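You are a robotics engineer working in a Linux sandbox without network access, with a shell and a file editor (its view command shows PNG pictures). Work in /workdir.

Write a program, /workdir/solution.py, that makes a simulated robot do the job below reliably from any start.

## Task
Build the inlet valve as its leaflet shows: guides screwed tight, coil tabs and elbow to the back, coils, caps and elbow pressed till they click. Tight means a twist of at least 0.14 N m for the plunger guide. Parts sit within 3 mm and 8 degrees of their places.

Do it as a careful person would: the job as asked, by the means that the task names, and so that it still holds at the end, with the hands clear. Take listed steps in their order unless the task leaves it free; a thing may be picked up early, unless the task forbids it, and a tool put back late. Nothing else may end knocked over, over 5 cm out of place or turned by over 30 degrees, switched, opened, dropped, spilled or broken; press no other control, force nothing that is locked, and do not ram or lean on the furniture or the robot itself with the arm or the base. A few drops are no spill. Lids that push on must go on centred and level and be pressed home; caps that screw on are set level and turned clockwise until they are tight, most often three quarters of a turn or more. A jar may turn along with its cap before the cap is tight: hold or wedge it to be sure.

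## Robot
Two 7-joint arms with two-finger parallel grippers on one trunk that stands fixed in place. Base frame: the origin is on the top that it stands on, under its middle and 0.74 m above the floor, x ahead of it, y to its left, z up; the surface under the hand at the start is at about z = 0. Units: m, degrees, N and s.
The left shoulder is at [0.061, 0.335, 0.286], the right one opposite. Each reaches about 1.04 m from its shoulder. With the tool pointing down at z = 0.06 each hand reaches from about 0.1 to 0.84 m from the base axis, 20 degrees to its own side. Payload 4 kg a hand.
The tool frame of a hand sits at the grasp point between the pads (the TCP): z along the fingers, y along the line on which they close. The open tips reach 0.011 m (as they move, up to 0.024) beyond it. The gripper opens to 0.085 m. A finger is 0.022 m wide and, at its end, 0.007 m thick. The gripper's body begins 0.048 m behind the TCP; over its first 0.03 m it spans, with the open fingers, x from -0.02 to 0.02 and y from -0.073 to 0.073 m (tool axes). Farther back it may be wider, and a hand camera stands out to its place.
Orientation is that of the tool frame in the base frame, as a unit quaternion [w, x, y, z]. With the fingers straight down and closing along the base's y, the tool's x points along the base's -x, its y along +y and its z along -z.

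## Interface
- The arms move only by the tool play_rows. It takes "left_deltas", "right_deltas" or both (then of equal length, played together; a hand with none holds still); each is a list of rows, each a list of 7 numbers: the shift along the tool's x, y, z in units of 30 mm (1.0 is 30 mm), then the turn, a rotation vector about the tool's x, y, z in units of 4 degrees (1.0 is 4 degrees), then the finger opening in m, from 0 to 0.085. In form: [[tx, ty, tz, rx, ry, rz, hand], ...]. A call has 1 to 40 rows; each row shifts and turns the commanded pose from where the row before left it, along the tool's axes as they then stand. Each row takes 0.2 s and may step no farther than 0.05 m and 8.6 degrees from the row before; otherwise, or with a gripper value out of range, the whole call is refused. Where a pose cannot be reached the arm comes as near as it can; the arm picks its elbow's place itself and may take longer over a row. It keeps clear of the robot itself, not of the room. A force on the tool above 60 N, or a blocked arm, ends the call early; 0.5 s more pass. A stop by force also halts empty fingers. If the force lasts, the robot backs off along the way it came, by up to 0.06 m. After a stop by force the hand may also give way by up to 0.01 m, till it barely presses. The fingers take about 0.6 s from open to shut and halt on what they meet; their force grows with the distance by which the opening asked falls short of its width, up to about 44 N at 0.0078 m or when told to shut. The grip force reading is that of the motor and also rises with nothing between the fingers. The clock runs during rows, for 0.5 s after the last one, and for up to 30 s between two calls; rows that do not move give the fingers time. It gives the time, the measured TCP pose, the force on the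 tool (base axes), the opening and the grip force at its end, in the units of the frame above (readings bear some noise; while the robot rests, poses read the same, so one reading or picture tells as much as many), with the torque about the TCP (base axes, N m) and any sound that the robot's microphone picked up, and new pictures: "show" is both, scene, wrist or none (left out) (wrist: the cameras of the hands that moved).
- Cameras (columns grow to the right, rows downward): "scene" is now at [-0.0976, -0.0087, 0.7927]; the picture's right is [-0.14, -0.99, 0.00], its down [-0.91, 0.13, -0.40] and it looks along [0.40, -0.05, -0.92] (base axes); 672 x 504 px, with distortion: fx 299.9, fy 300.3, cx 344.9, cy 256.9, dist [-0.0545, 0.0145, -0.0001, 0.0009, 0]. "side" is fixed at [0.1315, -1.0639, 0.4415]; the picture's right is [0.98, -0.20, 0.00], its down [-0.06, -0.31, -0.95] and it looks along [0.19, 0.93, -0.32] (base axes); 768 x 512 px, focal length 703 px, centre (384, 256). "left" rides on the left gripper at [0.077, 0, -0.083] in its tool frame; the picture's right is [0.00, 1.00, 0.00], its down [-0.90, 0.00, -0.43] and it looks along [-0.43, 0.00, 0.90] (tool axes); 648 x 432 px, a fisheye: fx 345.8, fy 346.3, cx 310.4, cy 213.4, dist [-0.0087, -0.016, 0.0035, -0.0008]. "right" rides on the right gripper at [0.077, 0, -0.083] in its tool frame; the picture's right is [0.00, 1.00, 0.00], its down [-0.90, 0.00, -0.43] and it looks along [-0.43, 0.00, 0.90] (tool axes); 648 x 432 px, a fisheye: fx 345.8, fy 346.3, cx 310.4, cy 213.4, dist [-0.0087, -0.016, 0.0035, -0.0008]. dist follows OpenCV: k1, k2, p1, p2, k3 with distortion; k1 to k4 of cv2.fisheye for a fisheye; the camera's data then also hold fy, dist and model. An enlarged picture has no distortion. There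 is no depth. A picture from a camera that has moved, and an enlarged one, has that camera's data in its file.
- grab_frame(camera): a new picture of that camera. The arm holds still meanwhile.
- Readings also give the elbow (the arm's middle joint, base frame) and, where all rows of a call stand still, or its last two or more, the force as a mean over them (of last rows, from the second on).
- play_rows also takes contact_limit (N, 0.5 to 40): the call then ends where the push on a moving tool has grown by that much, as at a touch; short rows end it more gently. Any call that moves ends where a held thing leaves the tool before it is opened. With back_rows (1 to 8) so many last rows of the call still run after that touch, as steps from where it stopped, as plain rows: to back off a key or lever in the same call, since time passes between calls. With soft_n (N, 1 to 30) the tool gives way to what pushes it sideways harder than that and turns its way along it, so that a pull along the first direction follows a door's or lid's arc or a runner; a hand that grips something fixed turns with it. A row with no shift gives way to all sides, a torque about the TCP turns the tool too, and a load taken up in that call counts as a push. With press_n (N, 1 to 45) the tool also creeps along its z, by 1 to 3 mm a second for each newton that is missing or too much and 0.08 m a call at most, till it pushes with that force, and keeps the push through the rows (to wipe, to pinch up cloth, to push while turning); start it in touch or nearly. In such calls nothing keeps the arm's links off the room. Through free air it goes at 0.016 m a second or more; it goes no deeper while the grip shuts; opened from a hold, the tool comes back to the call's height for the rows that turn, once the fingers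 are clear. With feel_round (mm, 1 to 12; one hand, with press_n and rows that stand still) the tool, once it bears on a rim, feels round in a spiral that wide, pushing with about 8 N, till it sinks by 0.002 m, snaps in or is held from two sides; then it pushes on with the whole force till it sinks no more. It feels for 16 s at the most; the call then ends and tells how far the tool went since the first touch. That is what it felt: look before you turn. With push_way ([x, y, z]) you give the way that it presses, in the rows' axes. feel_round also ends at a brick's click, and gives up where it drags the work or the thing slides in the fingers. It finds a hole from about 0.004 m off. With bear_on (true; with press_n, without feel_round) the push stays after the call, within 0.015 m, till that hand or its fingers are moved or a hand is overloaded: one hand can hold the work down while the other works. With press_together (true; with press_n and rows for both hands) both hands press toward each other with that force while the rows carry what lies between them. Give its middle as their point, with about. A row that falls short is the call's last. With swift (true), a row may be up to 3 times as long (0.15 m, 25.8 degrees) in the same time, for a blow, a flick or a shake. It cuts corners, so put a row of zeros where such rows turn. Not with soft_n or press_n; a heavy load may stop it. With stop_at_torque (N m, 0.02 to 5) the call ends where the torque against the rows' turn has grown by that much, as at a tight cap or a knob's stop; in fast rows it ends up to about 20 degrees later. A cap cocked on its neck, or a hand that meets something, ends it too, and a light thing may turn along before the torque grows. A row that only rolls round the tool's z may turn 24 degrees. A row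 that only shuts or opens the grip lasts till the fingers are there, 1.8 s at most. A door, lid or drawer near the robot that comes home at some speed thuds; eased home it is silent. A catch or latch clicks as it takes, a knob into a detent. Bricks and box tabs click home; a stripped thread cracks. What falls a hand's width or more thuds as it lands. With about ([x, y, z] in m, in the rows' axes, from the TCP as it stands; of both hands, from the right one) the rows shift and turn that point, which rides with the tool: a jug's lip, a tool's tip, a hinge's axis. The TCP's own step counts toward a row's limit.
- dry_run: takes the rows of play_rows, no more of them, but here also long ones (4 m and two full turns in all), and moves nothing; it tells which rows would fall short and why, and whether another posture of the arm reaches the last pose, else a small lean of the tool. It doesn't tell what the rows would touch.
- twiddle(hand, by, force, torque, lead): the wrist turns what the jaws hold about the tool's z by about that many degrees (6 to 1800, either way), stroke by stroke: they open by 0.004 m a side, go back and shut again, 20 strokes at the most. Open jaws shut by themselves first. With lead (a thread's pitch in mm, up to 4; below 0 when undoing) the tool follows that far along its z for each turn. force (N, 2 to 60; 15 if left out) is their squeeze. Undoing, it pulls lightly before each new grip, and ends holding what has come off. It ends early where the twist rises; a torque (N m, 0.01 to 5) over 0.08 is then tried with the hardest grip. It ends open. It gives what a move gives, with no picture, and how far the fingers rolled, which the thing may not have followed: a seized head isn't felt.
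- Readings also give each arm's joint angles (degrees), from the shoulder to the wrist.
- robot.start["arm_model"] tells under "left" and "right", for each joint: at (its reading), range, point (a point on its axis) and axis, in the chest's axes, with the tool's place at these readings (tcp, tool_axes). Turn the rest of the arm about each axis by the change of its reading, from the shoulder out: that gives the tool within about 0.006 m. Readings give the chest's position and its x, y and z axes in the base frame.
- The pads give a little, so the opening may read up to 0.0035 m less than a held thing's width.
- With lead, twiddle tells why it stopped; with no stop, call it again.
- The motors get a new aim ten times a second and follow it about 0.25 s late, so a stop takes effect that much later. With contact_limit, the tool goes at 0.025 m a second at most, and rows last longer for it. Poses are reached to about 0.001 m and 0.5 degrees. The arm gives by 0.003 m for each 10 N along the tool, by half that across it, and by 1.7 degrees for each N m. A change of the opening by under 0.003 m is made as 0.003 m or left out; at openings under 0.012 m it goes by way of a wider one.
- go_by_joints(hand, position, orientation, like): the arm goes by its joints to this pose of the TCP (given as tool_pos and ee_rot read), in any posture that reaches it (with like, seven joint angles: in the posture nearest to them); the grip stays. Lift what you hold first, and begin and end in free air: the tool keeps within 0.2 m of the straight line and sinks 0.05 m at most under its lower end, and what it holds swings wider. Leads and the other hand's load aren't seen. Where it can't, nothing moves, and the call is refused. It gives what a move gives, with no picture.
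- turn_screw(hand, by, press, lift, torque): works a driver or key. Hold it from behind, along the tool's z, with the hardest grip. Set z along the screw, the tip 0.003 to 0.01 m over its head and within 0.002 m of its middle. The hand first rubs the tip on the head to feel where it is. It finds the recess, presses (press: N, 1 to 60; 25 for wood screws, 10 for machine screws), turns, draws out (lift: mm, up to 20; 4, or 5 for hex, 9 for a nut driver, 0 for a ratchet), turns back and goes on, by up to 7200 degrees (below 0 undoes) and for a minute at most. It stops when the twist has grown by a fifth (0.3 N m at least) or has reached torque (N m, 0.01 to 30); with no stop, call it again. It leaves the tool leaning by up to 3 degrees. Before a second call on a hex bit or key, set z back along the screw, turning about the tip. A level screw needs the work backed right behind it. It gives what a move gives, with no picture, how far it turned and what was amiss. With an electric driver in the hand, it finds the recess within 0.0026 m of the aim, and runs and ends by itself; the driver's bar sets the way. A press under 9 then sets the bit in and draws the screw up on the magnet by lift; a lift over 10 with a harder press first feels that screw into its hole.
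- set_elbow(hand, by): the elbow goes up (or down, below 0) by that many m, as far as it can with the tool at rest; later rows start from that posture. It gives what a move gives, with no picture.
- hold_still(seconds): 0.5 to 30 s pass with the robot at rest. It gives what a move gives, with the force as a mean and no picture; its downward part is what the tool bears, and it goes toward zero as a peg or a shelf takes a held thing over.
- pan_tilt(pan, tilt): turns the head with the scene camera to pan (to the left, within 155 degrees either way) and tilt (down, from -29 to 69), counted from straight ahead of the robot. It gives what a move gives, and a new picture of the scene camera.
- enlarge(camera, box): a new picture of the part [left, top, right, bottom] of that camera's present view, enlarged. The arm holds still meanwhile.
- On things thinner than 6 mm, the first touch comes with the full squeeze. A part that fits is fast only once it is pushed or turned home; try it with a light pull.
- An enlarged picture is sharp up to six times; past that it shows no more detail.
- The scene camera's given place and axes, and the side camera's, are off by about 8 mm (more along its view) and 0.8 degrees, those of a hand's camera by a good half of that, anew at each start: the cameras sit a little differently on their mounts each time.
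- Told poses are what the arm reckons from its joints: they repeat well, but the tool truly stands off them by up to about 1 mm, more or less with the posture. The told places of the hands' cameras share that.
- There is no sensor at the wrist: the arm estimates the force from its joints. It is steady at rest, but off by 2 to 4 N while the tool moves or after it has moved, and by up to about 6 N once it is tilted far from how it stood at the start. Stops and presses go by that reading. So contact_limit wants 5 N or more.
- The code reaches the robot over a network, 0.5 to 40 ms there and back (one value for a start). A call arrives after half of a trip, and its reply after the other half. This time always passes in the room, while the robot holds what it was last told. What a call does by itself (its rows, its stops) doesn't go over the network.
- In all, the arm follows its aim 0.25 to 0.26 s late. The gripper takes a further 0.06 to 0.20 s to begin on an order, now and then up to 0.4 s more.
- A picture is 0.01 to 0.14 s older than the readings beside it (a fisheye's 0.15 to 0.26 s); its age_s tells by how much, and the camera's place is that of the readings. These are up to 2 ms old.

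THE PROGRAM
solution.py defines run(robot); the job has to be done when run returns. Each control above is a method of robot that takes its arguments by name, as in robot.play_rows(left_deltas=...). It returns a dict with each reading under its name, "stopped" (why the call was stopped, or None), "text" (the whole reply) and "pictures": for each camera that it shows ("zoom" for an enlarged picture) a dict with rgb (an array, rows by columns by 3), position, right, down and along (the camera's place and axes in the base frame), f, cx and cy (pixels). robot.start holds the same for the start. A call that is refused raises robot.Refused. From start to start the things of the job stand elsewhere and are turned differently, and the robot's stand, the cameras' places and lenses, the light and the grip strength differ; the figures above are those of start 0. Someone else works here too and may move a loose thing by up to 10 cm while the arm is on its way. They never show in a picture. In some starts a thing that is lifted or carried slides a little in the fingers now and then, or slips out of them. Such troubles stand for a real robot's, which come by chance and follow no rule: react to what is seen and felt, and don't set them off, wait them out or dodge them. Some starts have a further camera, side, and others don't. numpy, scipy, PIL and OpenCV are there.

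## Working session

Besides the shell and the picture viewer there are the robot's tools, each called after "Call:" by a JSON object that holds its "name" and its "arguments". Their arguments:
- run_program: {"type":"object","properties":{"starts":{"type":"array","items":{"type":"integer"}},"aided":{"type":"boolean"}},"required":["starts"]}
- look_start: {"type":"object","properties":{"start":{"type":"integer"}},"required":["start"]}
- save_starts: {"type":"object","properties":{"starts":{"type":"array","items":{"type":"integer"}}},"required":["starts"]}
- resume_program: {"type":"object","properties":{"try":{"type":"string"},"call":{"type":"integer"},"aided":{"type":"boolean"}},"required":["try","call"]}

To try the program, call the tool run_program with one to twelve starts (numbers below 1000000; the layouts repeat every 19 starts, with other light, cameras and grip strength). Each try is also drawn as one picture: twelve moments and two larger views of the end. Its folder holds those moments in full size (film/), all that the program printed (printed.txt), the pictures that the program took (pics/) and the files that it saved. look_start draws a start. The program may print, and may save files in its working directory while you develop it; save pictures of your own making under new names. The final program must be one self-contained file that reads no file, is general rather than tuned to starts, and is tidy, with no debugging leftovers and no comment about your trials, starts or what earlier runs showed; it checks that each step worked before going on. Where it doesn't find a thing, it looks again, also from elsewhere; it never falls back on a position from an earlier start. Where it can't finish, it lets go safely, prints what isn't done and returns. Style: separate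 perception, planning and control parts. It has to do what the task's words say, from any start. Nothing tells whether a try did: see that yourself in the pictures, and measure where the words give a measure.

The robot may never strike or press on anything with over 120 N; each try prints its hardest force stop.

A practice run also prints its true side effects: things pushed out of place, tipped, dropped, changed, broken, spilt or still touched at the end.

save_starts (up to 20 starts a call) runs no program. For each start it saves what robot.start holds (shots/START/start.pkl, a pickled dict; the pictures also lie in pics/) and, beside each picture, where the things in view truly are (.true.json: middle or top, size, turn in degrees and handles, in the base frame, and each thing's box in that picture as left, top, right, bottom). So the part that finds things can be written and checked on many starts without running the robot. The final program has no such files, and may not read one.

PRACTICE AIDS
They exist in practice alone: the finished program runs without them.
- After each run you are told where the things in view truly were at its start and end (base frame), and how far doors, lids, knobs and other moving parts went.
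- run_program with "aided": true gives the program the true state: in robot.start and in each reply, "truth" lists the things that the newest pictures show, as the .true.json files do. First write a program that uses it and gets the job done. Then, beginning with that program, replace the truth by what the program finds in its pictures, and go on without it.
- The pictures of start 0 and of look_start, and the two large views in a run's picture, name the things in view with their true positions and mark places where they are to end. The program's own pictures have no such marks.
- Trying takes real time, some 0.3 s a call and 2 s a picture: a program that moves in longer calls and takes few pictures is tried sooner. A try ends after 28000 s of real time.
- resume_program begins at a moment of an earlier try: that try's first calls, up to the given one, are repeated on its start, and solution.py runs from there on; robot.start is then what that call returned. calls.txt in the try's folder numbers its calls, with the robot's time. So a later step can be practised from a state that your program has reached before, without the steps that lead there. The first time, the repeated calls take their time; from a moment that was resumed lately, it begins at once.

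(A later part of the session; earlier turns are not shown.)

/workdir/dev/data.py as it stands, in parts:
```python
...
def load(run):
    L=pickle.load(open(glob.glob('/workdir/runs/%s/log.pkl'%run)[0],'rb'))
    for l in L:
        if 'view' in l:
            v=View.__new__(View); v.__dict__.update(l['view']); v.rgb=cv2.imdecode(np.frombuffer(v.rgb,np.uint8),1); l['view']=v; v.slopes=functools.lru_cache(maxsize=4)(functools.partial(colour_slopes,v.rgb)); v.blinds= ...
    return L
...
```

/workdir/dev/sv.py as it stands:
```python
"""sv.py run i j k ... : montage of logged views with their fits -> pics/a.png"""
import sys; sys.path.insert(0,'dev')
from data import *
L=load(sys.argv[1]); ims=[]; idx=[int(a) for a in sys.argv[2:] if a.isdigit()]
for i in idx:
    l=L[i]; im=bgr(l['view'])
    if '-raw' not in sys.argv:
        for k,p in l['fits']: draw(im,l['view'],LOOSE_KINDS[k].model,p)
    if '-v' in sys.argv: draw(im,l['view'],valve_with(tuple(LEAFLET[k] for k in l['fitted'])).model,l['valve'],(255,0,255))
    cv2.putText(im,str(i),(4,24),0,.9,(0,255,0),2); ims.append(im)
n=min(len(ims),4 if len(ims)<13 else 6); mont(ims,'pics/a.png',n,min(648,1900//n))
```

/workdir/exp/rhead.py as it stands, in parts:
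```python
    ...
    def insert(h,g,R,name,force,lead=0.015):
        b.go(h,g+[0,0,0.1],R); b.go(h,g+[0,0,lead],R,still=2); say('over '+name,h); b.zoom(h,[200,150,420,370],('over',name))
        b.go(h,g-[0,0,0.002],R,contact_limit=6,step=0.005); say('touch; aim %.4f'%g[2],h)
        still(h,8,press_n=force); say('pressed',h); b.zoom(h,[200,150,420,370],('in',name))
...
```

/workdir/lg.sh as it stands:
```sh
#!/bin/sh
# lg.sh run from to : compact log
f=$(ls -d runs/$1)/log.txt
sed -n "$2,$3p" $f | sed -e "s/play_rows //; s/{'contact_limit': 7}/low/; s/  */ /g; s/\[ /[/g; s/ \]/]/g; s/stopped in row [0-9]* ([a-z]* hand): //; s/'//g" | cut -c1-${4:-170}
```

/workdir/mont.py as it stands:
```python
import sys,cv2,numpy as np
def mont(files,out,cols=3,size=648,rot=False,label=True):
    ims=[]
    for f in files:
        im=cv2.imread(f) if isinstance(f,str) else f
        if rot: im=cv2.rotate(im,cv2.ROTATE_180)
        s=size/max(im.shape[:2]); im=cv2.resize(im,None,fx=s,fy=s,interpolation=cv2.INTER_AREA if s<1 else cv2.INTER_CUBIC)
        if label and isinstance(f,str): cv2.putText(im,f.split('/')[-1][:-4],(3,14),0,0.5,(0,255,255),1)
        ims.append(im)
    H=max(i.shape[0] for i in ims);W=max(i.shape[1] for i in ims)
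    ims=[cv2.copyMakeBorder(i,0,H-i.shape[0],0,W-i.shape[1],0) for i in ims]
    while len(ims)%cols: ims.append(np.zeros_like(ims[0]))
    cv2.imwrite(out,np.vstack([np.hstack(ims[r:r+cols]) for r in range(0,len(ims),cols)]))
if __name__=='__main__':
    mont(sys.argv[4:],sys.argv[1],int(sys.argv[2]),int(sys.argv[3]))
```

```bash
cd /workdir; ./lg.sh 022_start0 76 264 150
```

```text
 385.2 37 valve v[53] [0.6 -0. -0.8 0.1] 0.73
 385.2 37 load v[53] [-0.3 -0.2 -0.2] [-0.4 -0.1 0.] 0.74
 385.2 37 misfit [0.4 0.7] [0.2 0.]
 386.7 37 grip 29.8 -> 29.9 g 0.1 F [-0.5 0.5 -0.4] Tz -0.07
 395.6 38 valve v[54, 55] [0. 0.3 1.3 -0.1] 0.49
 395.6 38 seated v[54, 55] diaphragm@[286. -114.1 59.7] tilt 1 hd -0 sup 0.53 sh 0.38 TRUE [287. -115. 59.] tilt 0 yaw 83.0
 395.6 38 misfit [0.2 0.4] [0.7 0.]
 395.6 38 === DO plunger (red seat) attempt 0 call 257
 411.1 39 study v[56, 57] blue coil@[335.3 203.2 27.] tilt 0 hd -90 sup 0.61 sh 0.39; plunger@[328.4 266.5 26.] tilt 0 hd 0 sup 0.49 sh 0.16
 411.1 39 plan right final True lean 40/40 open 24.0/24.0 cost 2.8 goal [286.1 -45.8 58.8] grip [-0. -10.1 36.3] TRUE [329. 266. 26.] tilt 0 yaw -127.
 423.6 39 hoverfit v[58] [0.1 -0.7 -0.] 0.79 was 0.49
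 429.0 39 #274 r low [328.7 254.9 47.5] F [-1.9 1.4 -1.2] Tz -0.43 w 23.9 g 0.1 
 430.3 39 grip -1.0 -> 8.1 g 43.5 F [-1.7 1.2 -1.3] Tz -0.41
 435.9 41 load v[59] [0.8 0.3 0.3] [35.9 -0. 0.] 0.43
 435.9 41 valve v[59] [-0.3 0.4 -0.3 0.] 0.72
 441.4 42 load v[60] [0.5 -0.1 0.1] [24. 0. 0.] 0.47
 441.4 42 valve v[60] [-0.2 -0.5 -0.2 -0.] 0.69
 445.3 43 load v[61] [2.4 0. 8.6] [12.3 -0. -0.] 0.4
 445.3 43 valve v[61] [0.4 -0.3 -0.5 -0.] 0.6
 449.3 44 load v[62] [-0. 0.1 7.9] [35.8 0. 0.] 0.34
 449.3 45 valve v[62] [-0.2 0.2 0. 0.1] 0.58
 449.3 45 !!! SETBACK the plunger does not keep still in the fingers call 291
 469.0 45 #297 r low [421.4 -59.8 47.8] F [-0.9 0.1 -0.3] Tz -0.31 w 8.1 g 44.5 STOP the force on the tool changed by as mu 
 470.3 45 grip 24.0 -> 23.7 g 0.1 F [-0.6 0.2 -0.6] Tz -0.32
 472.0 45 === DO plunger (red seat) attempt 1 call 299
 478.5 45 valve v[63, 64] [0.8 0. 0.8 0.] 0.52
 478.5 45 seated v[63, 64] plunger@[286.6 -46.1 74.] tilt 1 hd -0 sup 0.10 sh 0.05 TRUE [421. -62. 15.] tilt 90 yaw -1.0
 478.5 45 misfit [0.3 0.5] [1.2 0.]
 485.3 46 study v[65, 66] plunger@[158.7 -280.9 15.] tilt 0 hd 0 sup 0.65 sh 0.22
 485.3 46 plan left final True lean 0/0 open 24.0/24.0 cost 1.3 goal [286.6 -46. 58.5] grip [0. 0. 34.8] TRUE [160. -281. 15.] tilt 0 yaw 48.0
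 501.3 46 hoverfit v[67] [0.1 -0.1 -0.] 0.74 was 0.65
 506.5 46 #323 l low [158.5 -281.4 34.1] F [-0.7 -0.4 0.5] Tz 0.18 w 23.7 g 0.0 
 507.8 46 grip -1.0 -> 8.1 g 43.6 F [-0.8 -0.4 0.8] Tz 0.18
 512.8 47 load v[68] [-2. -0.2 3.4] [0.5 -0.9 -0.] 0.63
 512.8 47 valve v[68] [0.4 -0.7 0.4 0.5] 0.53
 514.1 47 load v[69] [-0.4 -0.1 -0.1] [0.2 -0.3 -0.] 0.58
 514.1 47 valve v[69] [-0.2 0. -0. 0.1] 0.55
 519.8 47 #335 l low [289.2 -45.9 95.8] F [-0.9 -0.9 -0.6] Tz 0.16 w 8.1 g 43.5 
 519.8 47 valve v[70] [0.6 1. -1.2 0.2] 0.5
 519.8 47 load v[70] [0.2 0.1 0.1] [-0.1 0.1 -0.] 0.73
 519.8 47 misfit [1.2 0.] [0.4 0.]
 521.4 47 grip 24.0 -> 24.4 g 0.1 F [-0.9 -0.8 -0.6] Tz 0.16
 529.6 48 valve v[71, 72] [-0.5 -0.6 0.3 -0.4] 0.53
 529.6 48 seated v[71, 72] plunger@[286.8 -46.3 73.2] tilt 0 hd 0 sup 0.56 sh 0.24 TRUE [287. -46. 73.] tilt 0 yaw 28.0
 529.6 48 misfit [0.1 0.3] [0.2 0.]
 529.6 48 === DO plunger (blue seat) attempt 0 call 345
 548.6 51 study v[75, 76] plunger@[421. -61.8 15.] tilt 90 hd -91 sup 0.49 sh 0.31
 548.6 51 stock wanting {}
 554.6 52 study v[77, 78] plunger@[421.3 -61.7 15.] tilt 90 hd -91 sup 0.48 sh 0.29
 554.6 54 plan left final True lean 40/50 open 24.0/24.0 cost 7.5 goal [287.1 -114.2 57.9] grip [-23.1 0. 29.2] TRUE [421. -62. 15.] tilt 90 yaw -1.0
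 566.5 54 hoverfit v[79] [2.3 0.6 -0.] 0.61 was 0.48
 571.5 54 #372 l low [424.2 -46.5 37.3] F [0.4 0.8 1.6] Tz 0.19 w 24.4 g 0.1 
 572.8 54 grip -1.0 -> 8.1 g 43.8 F [0.2 0.5 1.8] Tz 0.19
 573.9 54 dry left hand would fall short: row 22, 23, 24, 25, 26, 27, 28, 29, 30, 31, 32 (row 22: the arm would meet the robots body; short by 0.006 m
 583.2 54 load v[80] [2.1 0.4 0.6] [-0. -0.1 0.] 0.45
 583.2 54 valve v[80] [-1.6 -0.4 0. -0.1] 0.5
 588.9 54 #383 l low [264.2 -120.8 88.9] F [-2.3 1.1 3.8] Tz -0.07 w 8.1 g 44.1 
 588.9 55 valve v[81] [-0.1 0.1 -0.3 -0.] 0.51
 588.9 55 load v[81] [-1.3 0.1 3.5] [-0. 0. 0.] 0.57
 588.9 55 misfit [3.9 -1.2] [0.2 0.]
 591.4 55 load v[82] [-0.7 0.3 0.] [0. -0.1 -0.] 0.62
 591.4 55 valve v[82] [0.2 0.1 0.3 -0.] 0.51
 596.5 55 #391 l low [261. -123. 96.9] F [-2.3 2.4 3.3] Tz -0.21 w 8.1 g 43.6 STOP the force on the tool changed by as much 
 602.5 55 #392 l {press_n: 9, feel_round: 3} [264.5 -121.4 88.3] F [-2.1 2.2 2.4] Tz -0.16 w 8.1 g 43.7 STOP it sank and bears again, or is held from 
 602.5 55 valve v[83] [0.3 -0.2 -0.5 -0.] 0.51
 602.5 56 load v[83] [0. 0.2 0.1] [0. 0. -0.] 0.64
 602.5 56 misfit [4.5 -0.8] [1. 0.]
 605.0 56 load v[84] [-0.3 0. 0.] [-0. -0. 0.] 0.56
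 605.0 56 valve v[84] [-0.2 -0.1 0.6 0.] 0.53
 610.3 56 #400 l low [260. -123.5 96.6] F [-2.3 2. 4.2] Tz -0.29 w 8.1 g 43.5 STOP the force on the tool changed by as much 
 618.6 56 #401 l {press_n: 9, feel_round: 3} [261.8 -120.7 88.] F [-1.4 0.4 3.7] Tz -0.01 w 8.1 g 43.7 STOP it sank and bears again, or is held from 
 618.6 56 valve v[85] [-0.3 0.2 -0.3 -0.] 0.52
 618.6 56 load v[85] [0.2 0.1 0.1] [-0. 0. 0.] 0.71
 618.6 56 misfit [3.3 -0.9] [2. 0.]
 620.2 56 !!! SETBACK the plunger (blue seat) does not go in call 403
 631.8 57 #408 l low [422.2 -59.7 51.2] F [-1.1 -1.2 1.6] Tz 0.21 w 8.1 g 44.7 STOP the force on the tool changed by as muc 
 633.1 57 grip 24.0 -> 24.4 g 0.1 F [-1. -1.2 1.2] Tz 0.23
 634.9 57 === DO plunger (blue seat) attempt 1 call 410
 641.5 58 valve v[86, 87] None None
 641.5 58 !!! SETBACK the valve is not where it was call 416
 650.9 59 valve v[89, 90] [-0.4 0.7 0.6 -0.1] 0.48
 650.9 59 seated v[89, 90] plunger@[286.6 -114.2 78.2] tilt 2 hd 0 sup 0.09 sh 0.05 TRUE [287. -46. 73.] tilt 0 yaw 28.0
 650.9 59 misfit [0.6 4.2] [2.2 0.]
 674.0 62 study v[93, 94] plunger@[429.6 -52.1 15.3] tilt 91 hd -147 sup 0.47 sh 0.28
 674.0 62 stock wanting {}
 679.8 62 study v[95, 96] plunger@[429.9 -52.3 15.4] tilt 88 hd 33 sup 0.36 sh 0.25
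 679.8 64 plan left final True lean 42/50 open 24.0/24.0 cost 7.9 goal [286.7 -114.1 59.] grip [23.1 -0. 29.2] TRUE [430. -52. 15.] tilt 90 yaw -58.0
 695.8 64 hoverfit v[97] [-1.1 -0.8 -0.] 0.5 was 0.36
 701.0 64 #454 l low [416.6 -60. 38.] F [-2.5 0.3 0.4] Tz -0.1 w 24.4 g 0.1 
 702.3 64 grip -1.0 -> 8.1 g 44.4 F [-2.5 0.3 0.3] Tz -0.12
 711.1 64 load v[98] [-1.2 -0. 3.6] [-0. 0.1 -0.] 0.46
 711.1 64 valve v[98] [-0.1 -0.5 -0.8 -0.1] 0.46
 712.3 65 load v[99] [-0.2 -0.1 0.2] [-0. 0.1 -0.] 0.41
 712.3 66 valve v[99] [0.3 0.1 -0.1 -0.1] 0.53
 718.6 66 #467 l low [300.4 -91.4 95.6] F [0.4 -0.1 0.6] Tz 0.04 w 8.1 g 43.8 STOP the force on the tool changed by as much 
 728.8 66 #468 l {press_n: 9, feel_round: 3} [297.9 -95. 86.7] F [1.1 0.5 0.2] Tz -0.04 w 8.1 g 43.9 STOP it sank and bears again, or is held from 
 728.8 66 valve v[100] [-0.3 -0. 0.1 0.2] 0.54
 728.8 68 load v[100] [-0.4 0.1 -4.2] [-0. 9.9 0.] 0.45
 728.8 68 misfit [4.5 1.6] [10.9 0.]
 734.0 69 load v[101] [1.2 0.1 0.2] [0. -10. 0.] 0.46
 734.0 69 valve v[101] [0.3 0.2 0.2 -0.2] 0.56
 735.5 69 load v[102] [0.3 -0.1 -0.1] [-0.1 0.1 -0.1] 0.58
 735.5 69 valve v[102] [-0.1 -0.1 -0.6 -0.] 0.52
 740.9 69 #478 l low [298.1 -95.1 87.2] F [-0.3 0.2 2.4] Tz 0.14 w 8.1 g 43.9 
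 740.9 69 valve v[103] [0.3 -0.1 0.1 0.3] 0.51
 740.9 70 load v[103] [-0.2 -0.1 0.1] [-0.1 0.1 -0.] 0.53
 740.9 70 misfit [1.2 0.6] [0.3 0.]
 742.6 70 grip 24.0 -> 23.7 g 0.1 F [-0.4 0.4 0.4] Tz 0.16
 752.3 70 valve v[104, 105] [-0.6 0.1 0.7 -0.] 0.52
 752.3 71 seated v[104, 105] plunger@[286.5 -114.1 74.] tilt 1 hd 0 sup 0.60 sh 0.27 TRUE [287. -113. 73.] tilt 0 yaw 67.0
 752.3 71 misfit [0.2 0.5] [1.4 0.]
 752.3 71 === DO guide (red seat) attempt 0 call 488
 759.6 72 study v[106, 107] guide@[257. -228.9 24.9] tilt 107 hd 120 sup 0.52 sh 0.35
 759.6 72 plan right final False lean 37/70 open 29.1/29.1 cost 5.2 goal [441.8 20.1 11.] grip [-19.2 -0.5 42.2] TRUE [258. -229. 25.] tilt 106 yaw -1
 772.6 73 hoverfit v[108] [-0.7 1.1 0.] 0.58 was 0.52
 778.6 73 #505 r low [263.7 -244.8 40.1] F [-0.2 0.3 -0.9] Tz -0.24 w 29.6 g 0.0 
 779.7 73 grip 4.1 -> 13.3 g 39.0 F [0.6 0.4 -0.8] Tz -0.41
 789.9 73 load v[109] [0.2 -0.3 -0.4] [-0.1 0.5 0.] 0.72
 795.4 73 #516 r low [423.6 19.8 53.4] F [-0.7 -1.6 1.6] Tz -0.19 w 13.3 g 39.4 
 796.5 73 grip 29.1 -> 29.1 g 0.0 F [0.2 -1.3 -0.8] Tz 0.14
 807.7 74 study v[110, 111] guide@[441.5 20.2 40.] tilt 0 hd -0 sup 0.38 sh 0.40
 807.7 74 plan right final True lean 0/0 open 29.1/29.1 cost 0.1 goal [286.2 -46.4 48.9] grip [0. 0. 51.5] TRUE [442. 20. 40.] tilt 0 yaw -179.0
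 816.9 74 hoverfit v[112] [0.5 -0.3 0.] 0.58 was 0.38
 820.8 74 #529 r low [442.1 19.3 62.6] F [-1. 0. 0.] Tz -0.12 w 29.1 g 0.1 
 822.1 74 grip 4.1 -> 12.7 g 33.3 F [-0.7 0.3 0.] Tz -0.12
 826.5 75 load v[113] [-0.3 0.4 -0.4] [-0.1 -0. -0.] 0.58
 826.5 75 valve v[113] [-0.5 0.7 -0.2 -0.4] 0.57
 834.6 75 #539 r low [287.1 -46.2 105.2] F [-1.9 -0.7 -0.1] Tz -0.28 w 12.7 g 33.3 STOP the force on the tool changed by as mu 
 834.6 75 valve v[114] [0.4 -0.2 -0.5 0.] 0.61
 834.6 75 load v[114] [0.3 0.1 -0.1] [-0.1 -0.1 0.] 0.62
 834.6 75 misfit [0.8 6.1] [0.2 0.]
 836.5 75 grip 29.1 -> 28.9 g 0.1 F [-2. -1. -0.7] Tz -0.27
 844.7 76 valve v[115] [-0.6 0. 0.4 -0.] 0.59
 850.7 76 #550 r low [285.4 -46. 106.5] F [0.3 -0.2 -1.1] Tz -0.17 w 22.1 g 0.0 
 852.3 76 grip 10.1 -> 12.7 g 15.5 F [1.1 -2.1 -0.8] Tz -0.22
 855.2 76 #552 r {press_n: 6, stop_at_torque: 0.3} [286.3 -45.7 106.1] F [1.4 -1.6 4.1] Tz -0.25 w 12.7 g 21.2 
 915.5 76 #553 r twiddle {by: 1260, force: 20, torque: 0.15, lead: 1.5} [287.1 -46.4 103.1] F [-0.7 0.4 -0.7] Tz -0.26 w 20.0 g 0.1 rolled 850.0
 940.1 76 #554 r twiddle {by: 1260, force: 20, torque: 0.15, lead: 1.5} [286.9 -46.1 102.5] F [0.1 0.8 0.1] Tz -0.19 w 20.0 g 0.1 STOP the twist at th
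 951.2 76 #555 r twiddle {by: 1260, force: 20, torque: 0.15, lead: 1.5} [286.8 -46. 102.4] F [-0.2 -0.4 -1.4] Tz -0.23 w 20.0 g 0.1 STOP the twist at 
 952.4 76 grip 25.1 -> 24.7 g 0.3 F [-0.5 -0.4 -1.3] Tz -0.24
 958.5 76 valve v[116] [0.4 0.2 0.2 -0.1] 0.58
 965.5 76 #564 r low [286. -45.6 77.7] F [-1.6 1. 0.] Tz -0.2 w 43.9 g 0.1 
 966.8 76 grip 31.4 -> 35.9 g 17.0 F [-1.5 -1.8 0.3] Tz -0.28
 968.8 76 #566 r {stop_at_torque: 0.35} [286.8 -46.5 77.6] F [-0.5 -1. -0.4] Tz -0.19 w 35.6 g 16.3 STOP the torque grew by the amount asked; th 
 969.9 76 grip 43.4 -> 43.9 g 0.0 F [-0.5 -0.2 -0.5] Tz -0.21
 973.8 76 grip 31.4 -> 35.9 g 17.3 F [0.4 -2.7 0.1] Tz -0.28
 978.4 76 #572 r {stop_at_torque: 0.35} [286.2 -46.4 77.6] F [-1.1 0.9 -1.8] Tz -0.25 w 35.6 g 15.9 STOP the torque grew by the amount asked; t 
 980.0 76 grip 43.4 -> 43.9 g 0.0 F [-0.7 1. -1.5] Tz -0.11
 984.1 76 grip 31.4 -> 34.8 g 17.3 F [1.6 -0.9 3.1] Tz -0.37
 985.3 76 #578 r {stop_at_torque: 0.35} [286.3 -46.5 78.6] F [0.7 0.2 0.] Tz -0.28 w 34.8 g 16.7 STOP the torque grew by the amount asked; th 
 986.4 76 grip 43.4 -> 43.9 g 0.1 F [0.1 0.7 -1.] Tz -0.22
 990.5 76 grip 31.4 -> 34.8 g 17.0 F [-1. -0.6 2.3] Tz -0.38
 991.8 76 #584 r {stop_at_torque: 0.35} [286.9 -46.5 78.8] F [0.4 0.3 0.] Tz -0.16 w 34.8 g 16.7 STOP the torque grew by the amount asked; th 
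 992.9 76 grip 43.4 -> 43.2 g 0.0 F [0.6 0.7 -0.9] Tz -0.14
 997.0 76 grip 31.4 -> 35.6 g 16.7 F [0. -1.6 0.9] Tz -0.19
1000.3 76 #590 r {stop_at_torque: 0.35} [286.9 -46.4 79.6] F [-0.4 -0.3 0.2] Tz -0.17 w 34.3 g 18.3 STOP the torque grew by the amount asked; th 
1001.4 76 grip 43.4 -> 43.9 g 0.0 F [-0.9 1.3 -0.4] Tz -0.12
1005.4 76 grip 31.4 -> 35.1 g 16.5 F [-2. -2.5 0.4] Tz -0.24
1007.2 76 #596 r {stop_at_torque: 0.35} [286.2 -46.3 79.4] F [-0.8 -1. -1.3] Tz -0.41 w 34.8 g 21.0 STOP the torque grew by the amount asked; th 
1008.5 76 grip 43.4 -> 43.9 g 0.0 F [-1.3 0.2 -0.9] Tz -0.13
1012.6 76 grip 31.4 -> 35.6 g 17.1 F [-0.4 -3.2 -0.6] Tz -0.24
1014.8 76 #602 r {stop_at_torque: 0.35} [286.4 -46.6 78.5] F [-0.9 -0.5 -1.1] Tz -0.2 w 34.8 g 20.1 STOP the torque grew by the amount asked; th 
1016.0 76 grip 43.4 -> 43.9 g 0.1 F [-0.5 -0.9 -1.6] Tz -0.06
1019.9 76 grip 31.4 -> 35.1 g 17.2 F [0.8 -2.6 0.] Tz -0.17
1021.0 76 #608 r {stop_at_torque: 0.35} [287. -46.7 78.9] F [-0.6 -0.7 -2.8] Tz -0.49 w 35.1 g 16.1 STOP the torque grew by the amount asked; th 
1022.3 76 grip 43.4 -> 43.7 g 0.1 F [-1.6 0. -2.2] Tz -0.3
1026.6 76 !!! SETBACK the guide (red seat) is not tight call 613
1027.5 76 === DO guide (red seat) attempt 1 call 614
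1034.9 77 valve v[117, 118] [0.2 -0.3 -0.2 -0.1] 0.5
1034.9 78 seated v[117, 118] guide@[286.5 -46.1 78.1] tilt 0 hd -0 sup 0.54 sh 0.33 TRUE [287. -47. 78.] tilt 0 yaw -178.0
1034.9 78 misfit [0.4 0.6] [0.5 0.]
1040.8 78 valve v[119] [-0. 0.2 0.3 -0.1] 0.64
1046.8 78 #628 r low [286.7 -46.1 106.6] F [0.7 0.3 -0.2] Tz -0.04 w 22.4 g 0.1 
1047.9 78 grip 10.1 -> 12.7 g 15.6 F [0.6 0.4 -1.] Tz -0.16
1051.7 78 #630 r {press_n: 6, stop_at_torque: 0.3} [286.7 -46.4 104.3] F [-1.1 -0.6 8.] Tz -0.17 w 12.7 g 20.5 
1062.8 78 #631 r twiddle {by: 1260, force: 20, torque: 0.15, lead: 1.5} [286.9 -46.4 104.2] F [-0.7 1.1 -0.8] Tz -0.21 w 20.0 g 0.0 STOP the twist at 
1064.0 78 grip 25.1 -> 24.7 g 0.0 F [-0.7 0.9 -1.2] Tz -0.2
1066.2 78 valve v[120] [0.5 -0.3 0. 0.2] 0.58
1071.4 78 #637 r low [286.5 -46.6 77.7] F [-0.8 -0.8 -0.6] Tz -0.28 w 43.9 g 0.1 
1072.5 78 grip 31.4 -> 35.1 g 17.0 F [-0.2 -0.5 -1.3] Tz -0.43
1073.5 78 #639 r {stop_at_torque: 0.35} [286.5 -46.4 78.9] F [-0.6 0. -1.] Tz -0.27 w 35.6 g 16.8 STOP the torque grew by the amount asked; th 
1074.7 78 grip 43.4 -> 43.7 g 0.1 F [-0.8 -0.3 -1.4] Tz -0.28
1079.0 78 grip 31.4 -> 35.6 g 16.8 F [-0.6 0.1 -1.7] Tz -0.03
1087.5 78 #645 r {stop_at_torque: 0.35} [287.3 -46.7 77.1] F [0.2 0.1 -1.5] Tz 0.01 w 35.9 g 18.0 
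1089.3 78 grip 43.4 -> 43.9 g 0.0 F [-0.4 0.9 -0.7] Tz -0.26
1097.2 79 valve v[121, 122] [-0.6 -0. -0.5 -0.1] 0.53
1097.2 79 seated v[121, 122] guide@[286.4 -46.2 78.] tilt 0 hd -0 sup 0.57 sh 0.34 TRUE [287. -46. 78.] tilt 0 yaw -178.0
1097.2 79 misfit [0.3 0.6] [0.4 0.]
1097.2 79 === DO guide (blue seat) attempt 0 call 653
```

```bash
cd /workdir; ./lg.sh 022_start0 265 300 130 | grep -v "valve v"; echo ...; ./lg.sh 022_start0 480 624 140 | grep -v -e "valve v" -e hoverfit -e "grip .* g 0\.[0-9] " -e study
```

```text
1105.6 80 study v[123, 124] guide@[118.5 158.3 13.8] tilt 106 hd -60 sup 0.47 sh 0.44
1105.6 82 plan right final False lean 1/1 open 29.1/29.1 cost 6.1 goal [435.7 -24.1 32.8] grip [-16.4 -0.4 35.1] TRUE [119. 158. 1
1115.5 82 hoverfit v[125] [-0.2 -0.2 0.] 0.7 was 0.47
1121.3 82 #668 r low [113.8 167.6 27.5] F [-1.1 1.4 -1.2] Tz -0.25 w 29.1 g 0.1 
1122.6 82 grip 4.1 -> 13.3 g 34.2 F [-1. 1.5 -1.4] Tz -0.24
1128.2 83 load v[126] [-0.5 -0.3 -0.7] [-0.1 0. -0.] 0.43
1134.8 84 #678 r low [417.3 9.5 38.3] F [-1.8 2.1 1.7] Tz -0.23 w 13.3 g 34.5 
1135.9 84 grip 29.1 -> 28.9 g 0.0 F [-1.8 1.2 0.1] Tz -0.1
1143.1 85 study v[127, 128] guide@[422.1 -0.3 24.8] tilt 106 hd -60 sup 0.63 sh 0.34
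1143.1 85 plan right final False lean 36/70 open 29.1/29.1 cost 5.2 goal [441.6 100.1 11.] grip [-19.2 -0.1 42.2] TRUE [423. 0. 25
1149.7 85 hoverfit v[129] [-0. -0.4 0.] 0.66 was 0.63
1155.5 85 #694 r low [413.2 14.7 39.4] F [-0.9 -1.5 1.1] Tz -0.06 w 28.9 g 0.1 
1156.8 85 grip 4.1 -> 12.7 g 36.0 F [-1.1 -1.6 0.9] Tz -0.05
1165.8 86 load v[130] [0.8 -0.3 0.3] [-0.2 -0. 0.] 0.36
1171.3 86 #704 r low [438. 80.7 53.9] F [0.7 0.8 2.3] Tz -0.23 w 12.7 g 36.0 
1172.7 86 grip 29.1 -> 29.1 g 0.1 F [0.6 2.7 -2.3] Tz -0.21
1183.2 87 study v[131, 132] guide@[440.2 100.6 40.] tilt 0 hd 80 sup 0.46 sh 0.42
1183.2 88 plan right final True lean 0/0 open 29.1/29.1 cost 0.1 goal [285.8 -114.2 48.3] grip [0. 0. 51.5] TRUE [441. 100. 40.] t
1192.8 88 hoverfit v[133] [0.8 -0.3 0.] 0.55 was 0.46
1198.5 88 #719 r low [440.6 99.8 63.1] F [-0.9 0.9 -0.6] Tz -0.39 w 29.1 g 0.2 
1199.9 88 grip 4.1 -> 12.7 g 33.4 F [-0.8 0.9 -0.6] Tz -0.37
1205.0 88 load v[134] [0. 0.1 -0.4] [-0.3 0.2 -0.] 0.58
1212.9 88 #729 r low [286.6 -114.1 105.1] F [0.9 1.1 0.7] Tz 0.01 w 12.7 g 33.6 STOP the force on the tool changed by as mu 
1212.9 89 load v[135] [0.5 0.3 0.] [-0.3 0.2 -0.] 0.56
1212.9 89 misfit [0.7 5.7] [0.2 0.]
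1214.7 89 grip 29.1 -> 28.9 g 0.0 F [0.3 0.5 -0.2] Tz -0.04
1227.6 89 #739 r low [286.2 -113.5 104.4] F [-1. 1. -0.8] Tz -0.14 w 22.1 g 0.2 
1228.9 89 grip 10.1 -> 12.7 g 16.5 F [1.8 0.4 -2.1] Tz -0.23
1232.2 89 #741 r {press_n: 6, stop_at_torque: 0.3} [286.9 -114.5 104.1] F [1.3 -2.8 7.6] Tz -0.22 w 12.7 g 21.2 
1292.8 89 #742 r twiddle {by: 1260, force: 20, torque: 0.15, lead: 1.5} [286.6 -114.6 100.5] F [-0.1 0.3 -1.3] Tz -0.15 w 20.0 g 0
1316.6 89 #743 r twiddle {by: 1260, force: 20, torque: 0.15, lead: 1.5} [286.9 -114.6 99.7] F [-0.4 1.5 -0.7] Tz -0.32 w 20.0 g 0.
1327.7 89 #744 r twiddle {by: 1260, force: 20, torque: 0.15, lead: 1.5} [286.8 -114.4 99.6] F [-0.6 1.7 -1.7] Tz -0.32 w 20.0 g 0.
1328.9 89 grip 25.1 -> 24.7 g 0.0 F [-0.5 1.8 -1.7] Tz -0.32
...
1845.5 101 seated v[157, 158] guide@[285.6 -114.8 78.3] tilt 0 hd -0 sup 0.57 sh 0.37 TRUE [287. -115. 78.] tilt 0 yaw -124.0
1845.5 101 misfit [0.2 0.4] [0.1 0.]
1856.0 101 #1115 r low [285.7 -114.9 105.4] F [-1. 1.6 0.6] Tz -0.15 w 22.4 g 0.0 
1857.9 101 grip 10.1 -> 12.7 g 21.3 F [1.2 -1.9 1.1] Tz -0.18
1861.2 101 #1117 r {press_n: 6, stop_at_torque: 0.3} [285.6 -114.2 103.9] F [-0.3 2.3 4.3] Tz -0.24 w 12.7 g 21.5 
1872.3 101 #1118 r twiddle {by: 1260, force: 20, torque: 0.15, lead: 1.5} [285.9 -114.2 103.8] F [-0.5 -0.1 1.] Tz -0.19 w 20.0 g 0.0 STOP t
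1887.8 101 #1128 r low [286.1 -114.7 78.2] F [-0.8 1. 1.7] Tz -0.07 w 43.9 g 0.0 
1889.0 101 grip 31.4 -> 35.9 g 21.0 F [-0.7 1.2 0.8] Tz -0.09
1893.6 101 #1130 r {stop_at_torque: 0.35} [287.2 -114.9 80.] F [0.6 1.4 -0.6] Tz -0.16 w 34.3 g 20.1 STOP the torque grew by the amount aske
1899.0 101 grip 31.4 -> 35.6 g 17.0 F [2. -0.8 -0.2] Tz -0.26
1900.3 101 #1136 r {stop_at_torque: 0.35} [286.3 -115.5 77.6] F [0.2 0.9 0.2] Tz -0.19 w 35.6 g 21.1 STOP the torque grew by the amount aske
1905.3 101 grip 31.4 -> 35.9 g 17.3 F [0.4 -0.2 -0.1] Tz -0.13
1912.8 101 #1142 r {stop_at_torque: 0.35} [285.9 -115.3 77.4] F [-0.3 1.6 0.5] Tz -0.15 w 35.1 g 21.1 
1921.5 102 seated v[161, 162] guide@[285.5 -114.9 77.6] tilt 0 hd -0 sup 0.56 sh 0.35 TRUE [287. -115. 78.] tilt 0 yaw -124.0
1921.5 102 misfit [0.2 0.4] [0.4 0.]
1921.5 102 === DO red coil (red seat) attempt 0 call 1150
1929.2 104 plan right final False lean 30/30 open 48.0/48.0 cost 2.8 goal [248.9 -297.8 11.] grip [-6. 1.6 30.7] TRUE [220. -392. 27.] tilt 
1939.0 104 #1165 r low [231.7 -388.1 41.8] F [-0.5 -0.3 0.4] Tz -0.14 w 48.4 g 0.0 
1940.9 104 grip 23.0 -> 31.2 g 43.1 F [-0.4 -0.8 0.4] Tz -0.31
1944.7 104 load v[166] [0.4 -0.4 -0.3] [-0. -0.1 0.1] 0.82
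1948.4 104 #1173 r low [254.5 -297.9 42.1] F [-1.3 0.2 1.7] Tz -0.3 w 31.2 g 43.3 
1956.7 105 plan left final True lean 0/0 open 48.0/48.0 cost 0.9 goal [286. -46.9 69.6] grip [0. 0. 30.9] TRUE [242. -300. 27.] tilt 0 yaw 1
1974.2 105 #1193 l low [249.1 -298.4 41.] F [-0.7 -1.6 0.3] Tz -0.02 w 48.4 g 0.1 
1975.5 105 grip 23.0 -> 31.2 g 34.9 F [-0.7 -1.8 0.7] Tz -0.04
1990.5 106 load v[170] [0.2 0.5 -0.6] [-0. 0.4 0.2] 0.64
1998.5 106 #1205 l low [287. -47.9 121.3] F [-1.7 -0.1 0.7] Tz 0.11 w 31.2 g 43.4 STOP the force on the tool changed by as muc 
2005.0 106 #1206 l {press_n: 9, feel_round: 3} [287.8 -48. 105.3] F [-2.1 -0.6 2.3] Tz -0.01 w 31.2 g 42.6 STOP it sank and bears again, or 
2005.0 107 load v[171] [0.5 -0.1 -0.4] [0. 0.7 0.] 0.66
2005.0 107 misfit [0.5 4.8] [2. 0.2]
2021.9 107 #1217 l low [286.8 -48.6 128.] F [-1.1 -0.2 0.8] Tz 0.02 w 18.5 g 0.1 STOP the force on the tool changed by as muc 
2024.0 107 #1218 l {press_n: 18} [286.9 -48.7 127.5] F [-3.7 4.5 18.1] Tz 0.02 w 18.5 g 0.5 
2026.1 107 #1219 l {press_n: 30} [286.7 -48.1 126.7] F [-5.7 8. 31.1] Tz 0.04 w 18.7 g 2.8 HEARD snap 
2034.4 108 seated v[173, 174] red coil@[294. -47.4 86.8] tilt 0 hd 0 sup 0.49 sh 0.39 TRUE [296. -49. 86.] tilt 0 yaw -99.0
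2034.4 108 misfit [0.1 0.4] [0.1 0.1]
2034.4 108 === DO blue coil (blue seat) attempt 0 call 1227
2044.3 109 plan left final True lean 0/0 open 48.0/48.0 cost 0.5 goal [287. -115.4 70.4] grip [0. 0. 30.9] TRUE [327. 210. 27.] tilt 0 yaw 9
2053.1 109 #1240 l low [335.4 210.7 42.1] F [-0.1 0.1 0.2] Tz -0.06 w 48.4 g 0.1 
2055.0 109 grip 23.0 -> 31.2 g 42.9 F [0.1 0.4 0.] Tz -0.08
2063.0 110 load v[178] [0.7 -0.2 0.] [-0.2 0.4 -0.] 0.52
2073.1 110 #1250 l low [285.9 -116.5 102.8] F [-0.9 -0.9 1.9] Tz 0.02 w 31.2 g 43.2 STOP the force on the tool changed by as muc 
2073.1 111 load v[179] [-0.1 -0.1 -0.3] [-0. 0. 0.] 0.52
2073.1 111 misfit [0.7 2.] [0.4 0.4]
2088.1 111 #1260 l low [286.3 -115.4 127.9] F [-0.1 0.9 5.3] Tz 0.12 w 18.5 g 0.3 
2090.2 111 #1261 l {press_n: 18} [286.2 -115.6 127.7] F [-2.1 5.2 18.2] Tz 0.12 w 18.5 g 0.0 
2092.3 111 #1262 l {press_n: 30} [286.1 -115. 126.6] F [-3.8 8.4 29.6] Tz 0.09 w 18.7 g 1.9 HEARD snap 
2099.7 112 seated v[181, 182] blue coil@[293.7 -116. 87.2] tilt 0 hd -1 sup 0.53 sh 0.35 TRUE [295. -115. 86.] tilt 0 yaw -87.0
2099.7 112 misfit [0.2 0.3] [0.2 0.7]
2099.7 112 === DO screen (red inlet) attempt 0 call 1269
2107.2 114 plan left final True lean 0/0 open 31.0/31.0 cost 1.3 goal [239.2 -47.7 45.9] grip [0. 0. 34.7] TRUE [308. 67. 21.] tilt 0 yaw -5
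2116.8 114 #1283 l low [306.4 66.2 45.9] F [-1.1 -0.9 0.1] Tz 0.03 w 31.2 g 0.1 
2118.1 114 grip 12.5 -> 15.6 g 16.0 F [-1.2 -0.9 0.2] Tz 0.03
2122.1 114 load v[186] [0.7 -0.2 0.1] [-0.2 -0.3 -0.] 0.69
2127.7 115 #1293 l low [238.4 -47. 81.3] F [-2. -0.1 5.] Tz 0.02 w 15.6 g 16.3 
2127.7 115 load v[187] [0.3 0.3 0.] [-0.1 -0.1 0.] 0.68
2127.7 115 misfit [0.4 1.4] [0.3 0.]
2138.8 117 seated v[188, 189] screen@[239.4 -46.8 56.2] tilt 0 hd -0 sup 0.56 sh 0.37 TRUE [240. -47. 56.] tilt 0 yaw -57.0
2138.8 117 misfit [0.4 1.] [0.2 0.]
2138.8 117 === DO screen (blue inlet) attempt 0 call 1303
2152.6 118 plan right final True lean 10/10 open 31.0/31.0 cost 2.8 goal [239. -114.9 45.2] grip [1.9 -3.3 35.4] TRUE [308. -408. 21.] tilt 
2165.5 118 #1320 r low [308.7 -411.7 45.8] F [0. -0.2 -0.4] Tz -0.1 w 31.2 g 0.1 
2166.8 118 grip 12.5 -> 15.6 g 16.8 F [-1.1 0.4 0.2] Tz -0.23
2177.0 118 load v[193] [1.1 -0.5 0.] [-0.2 -0.1 -0.] 0.7
2182.6 119 #1330 r low [236.2 -112.5 83.6] F [-0.2 0.6 1.1] Tz -0.23 w 15.6 g 20.2 STOP the force on the tool changed by as muc 
2191.8 119 #1331 r {press_n: 9, feel_round: 3} [237.7 -112.6 79.4] F [-0.8 -0.4 1.1] Tz -0.21 w 15.6 g 20.2 STOP it sank and bears again, or
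2191.8 119 load v[194] [0. -0.1 0.] [-0.1 -0. -0.] 0.67
2191.8 119 misfit [1.8 -1.] [1.1 0.]
2201.1 121 seated v[195, 196] screen@[238. -114.5 55.6] tilt 1 hd -0 sup 0.58 sh 0.38 TRUE [239. -115. 55.] tilt 0 yaw 18.0
2201.1 121 misfit [0.3 0.1] [0.6 0.]
2201.1 121 === DO red cap (red inlet) attempt 0 call 1340
2208.8 122 plan right final True lean 0/0 open 48.5/48.5 cost 0.0 goal [238.1 -46.5 35.4] grip [0. 0. 30.8] TRUE [254. 82. 28.] tilt 0 yaw 1
2219.3 122 #1352 r low [253.3 82.4 41.5] F [-1.9 -0.4 0.6] Tz -0.38 w 48.4 g 0.0 
2221.1 122 grip 23.5 -> 32.5 g 43.3 F [-1.9 -0.3 0.7] Tz -0.37
2225.7 123 load v[200] [-0.4 -0.5 -0.4] [-0.1 0.1 -0.] 0.53
2233.6 123 #1362 r low [239.1 -46.7 66.7] F [-1.3 -1.6 4.8] Tz -0.19 w 32.0 g 41.6 
2233.6 124 load v[201] [-0.2 -0.4 -0.2] [-0. -0. -0.] 0.65
2233.6 124 misfit [0.2 0.9] [0.1 0.]
2242.7 125 #1369 r low [238.3 -45.7 93.1] F [-0.7 -0.7 4.6] Tz -0.27 w 0.0 g 34.1 
2244.8 125 #1370 r {press_n: 18} [238.5 -45.7 92.6] F [-2.2 -2.6 17.4] Tz -0.43 w 0.0 g 34.2 
2246.9 125 #1371 r {press_n: 30} [238.5 -45.6 91.4] F [-3.3 -5.7 30.8] Tz -0.36 w 0.0 g 33.8 HEARD snap 
2255.1 126 seated v[203, 204] red cap@[238.4 -46.5 51.9] tilt 0 hd -1 sup 0.67 sh 0.56 TRUE [239. -47. 52.] tilt 0 yaw 131.0
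2255.1 126 misfit [0.3 0.2] [0.3 0.]
2255.1 126 === DO blue cap (blue inlet) attempt 0 call 1379
2263.1 127 plan right final True lean 0/0 open 48.5/48.5 cost 0.3 goal [237.8 -114.2 35.1] grip [0. 0. 30.8] TRUE [374. -147. 28.] tilt 0 ya
2274.6 127 #1393 r low [372.5 -146.7 40.6] F [-1. 0.3 0.1] Tz -0.27 w 48.4 g 0.1 
2276.2 127 grip 23.5 -> 32.0 g 43.9 F [-0.1 0.1 0.2] Tz -0.21
2280.7 128 load v[208] [-0.7 -0.4 -1.1] [0. 0.1 0.] 0.76
2288.8 128 #1403 r low [237. -113.8 66.] F [-1.5 -0.1 1.4] Tz -0.18 w 32.0 g 43.4 STOP the force on the tool changed by as mu 
2288.8 129 load v[209] [-0. 0.2 -0.2] [-0. -0. 0.] 0.75
2288.8 129 misfit [0.2 1.6] [0.2 0.]
2304.1 129 #1413 r low [238.6 -112.8 93.] F [-0.5 0.8 6.] Tz -0.14 w 0.0 g 33.6 
2306.2 129 #1414 r {press_n: 18} [238.8 -112.3 92.5] F [-1.3 -0.2 18.5] Tz -0.43 w 0.0 g 33.5 
2308.4 129 #1415 r {press_n: 30} [238.8 -113.2 91.6] F [-1.8 -1.8 29.3] Tz -0.01 w 0.0 g 34.1 HEARD snap 
2314.9 130 seated v[211, 212] blue cap@[237.6 -114.6 51.9] tilt 0 hd -1 sup 0.74 sh 0.53 TRUE [239. -115. 52.] tilt 0 yaw -81.0
2314.9 130 misfit [0.1 0.2] [0.3 0.]
2322.1 130 END
```

```bash
cd /workdir; python3 dev/sv.py 022_start0 171 172 173 174 59 60 80 81; python3 - <<'E'
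import sys; sys.path.insert(0,'dev')
from data import *
L=load('022_start0')
for i in (170,171,172,173,174,178,179,180,181,212): print(i,[(t['name'][:4],t['centre'],t['yaw'],t['tilt'],t['size']) for t in L[i]['truth'] if 'coil' in t['name'] or 'body' in t['name']])
E
```

```text
170 [('red ', [0.294, -0.046, 0.132], -90.0, 0, [0.032, 0.047, 0.032]), ('blue', [0.327, 0.21, 0.027], 95.0, 0, [0.032, 0.047, 0.032]), ('valv', [0.271, -0.081, 0.034], -90.0, 0, [0.144, 0.132, 0.046])]
171 [('red ', [0.296, -0.048, 0.091], -97.0, 2, [0.032, 0.047, 0.032]), ('blue', [0.327, 0.21, 0.027], 95.0, 0, [0.032, 0.047, 0.032]), ('valv', [0.271, -0.081, 0.034], -91.0, 0, [0.144, 0.132, 0.046])]
172 [('red ', [0.295, -0.049, 0.087], -99.0, 0, [0.032, 0.047, 0.032]), ('blue', [0.327, 0.21, 0.027], 95.0, 0, [0.032, 0.047, 0.032]), ('valv', [0.271, -0.081, 0.034], -91.0, 0, [0.144, 0.132, 0.046])]
173 [('red ', [0.296, -0.049, 0.086], -99.0, 0, [0.032, 0.047, 0.032]), ('blue', [0.327, 0.21, 0.027], 95.0, 0, [0.032, 0.047, 0.032]), ('valv', [0.271, -0.081, 0.034], -91.0, 0, [0.144, 0.132, 0.046])]
174 [('red ', [0.296, -0.049, 0.086], -99.0, 0, [0.032, 0.047, 0.032]), ('blue', [0.327, 0.21, 0.027], 95.0, 0, [0.032, 0.047, 0.032]), ('valv', [0.271, -0.081, 0.034], -91.0, 0, [0.144, 0.132, 0.046])]
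178 [('red ', [0.296, -0.049, 0.086], -99.0, 0, [0.032, 0.047, 0.032]), ('blue', [0.297, -0.114, 0.131], -87.0, 0, [0.032, 0.047, 0.032]), ('valv', [0.271, -0.081, 0.034], -91.0, 0, [0.144, 0.132, 0.046])]
179 [('red ', [0.296, -0.049, 0.086], -99.0, 0, [0.032, 0.047, 0.032]), ('blue', [0.295, -0.115, 0.087], -87.0, 0, [0.032, 0.047, 0.032]), ('valv', [0.271, -0.081, 0.034], -91.0, 0, [0.144, 0.132, 0.046])]
180 [('red ', [0.296, -0.049, 0.086], -99.0, 0, [0.032, 0.047, 0.032]), ('blue', [0.295, -0.115, 0.087], -87.0, 0, [0.032, 0.047, 0.032]), ('valv', [0.271, -0.081, 0.034], -91.0, 0, [0.144, 0.132, 0.046])]
181 [('red ', [0.296, -0.049, 0.086], -99.0, 0, [0.032, 0.047, 0.032]), ('blue', [0.295, -0.115, 0.086], -87.0, 0, [0.032, 0.047, 0.032]), ('valv', [0.271, -0.081, 0.034], -91.0, 0, [0.144, 0.132, 0.046])]
212 [('red ', [0.296, -0.049, 0.086], -99.0, 0, [0.032, 0.047, 0.032]), ('blue', [0.295, -0.115, 0.086], -87.0, 0, [0.032, 0.047, 0.032]), ('valv', [0.271, -0.081, 0.034], -91.0, 0, [0.144, 0.132, 0.046])]
```

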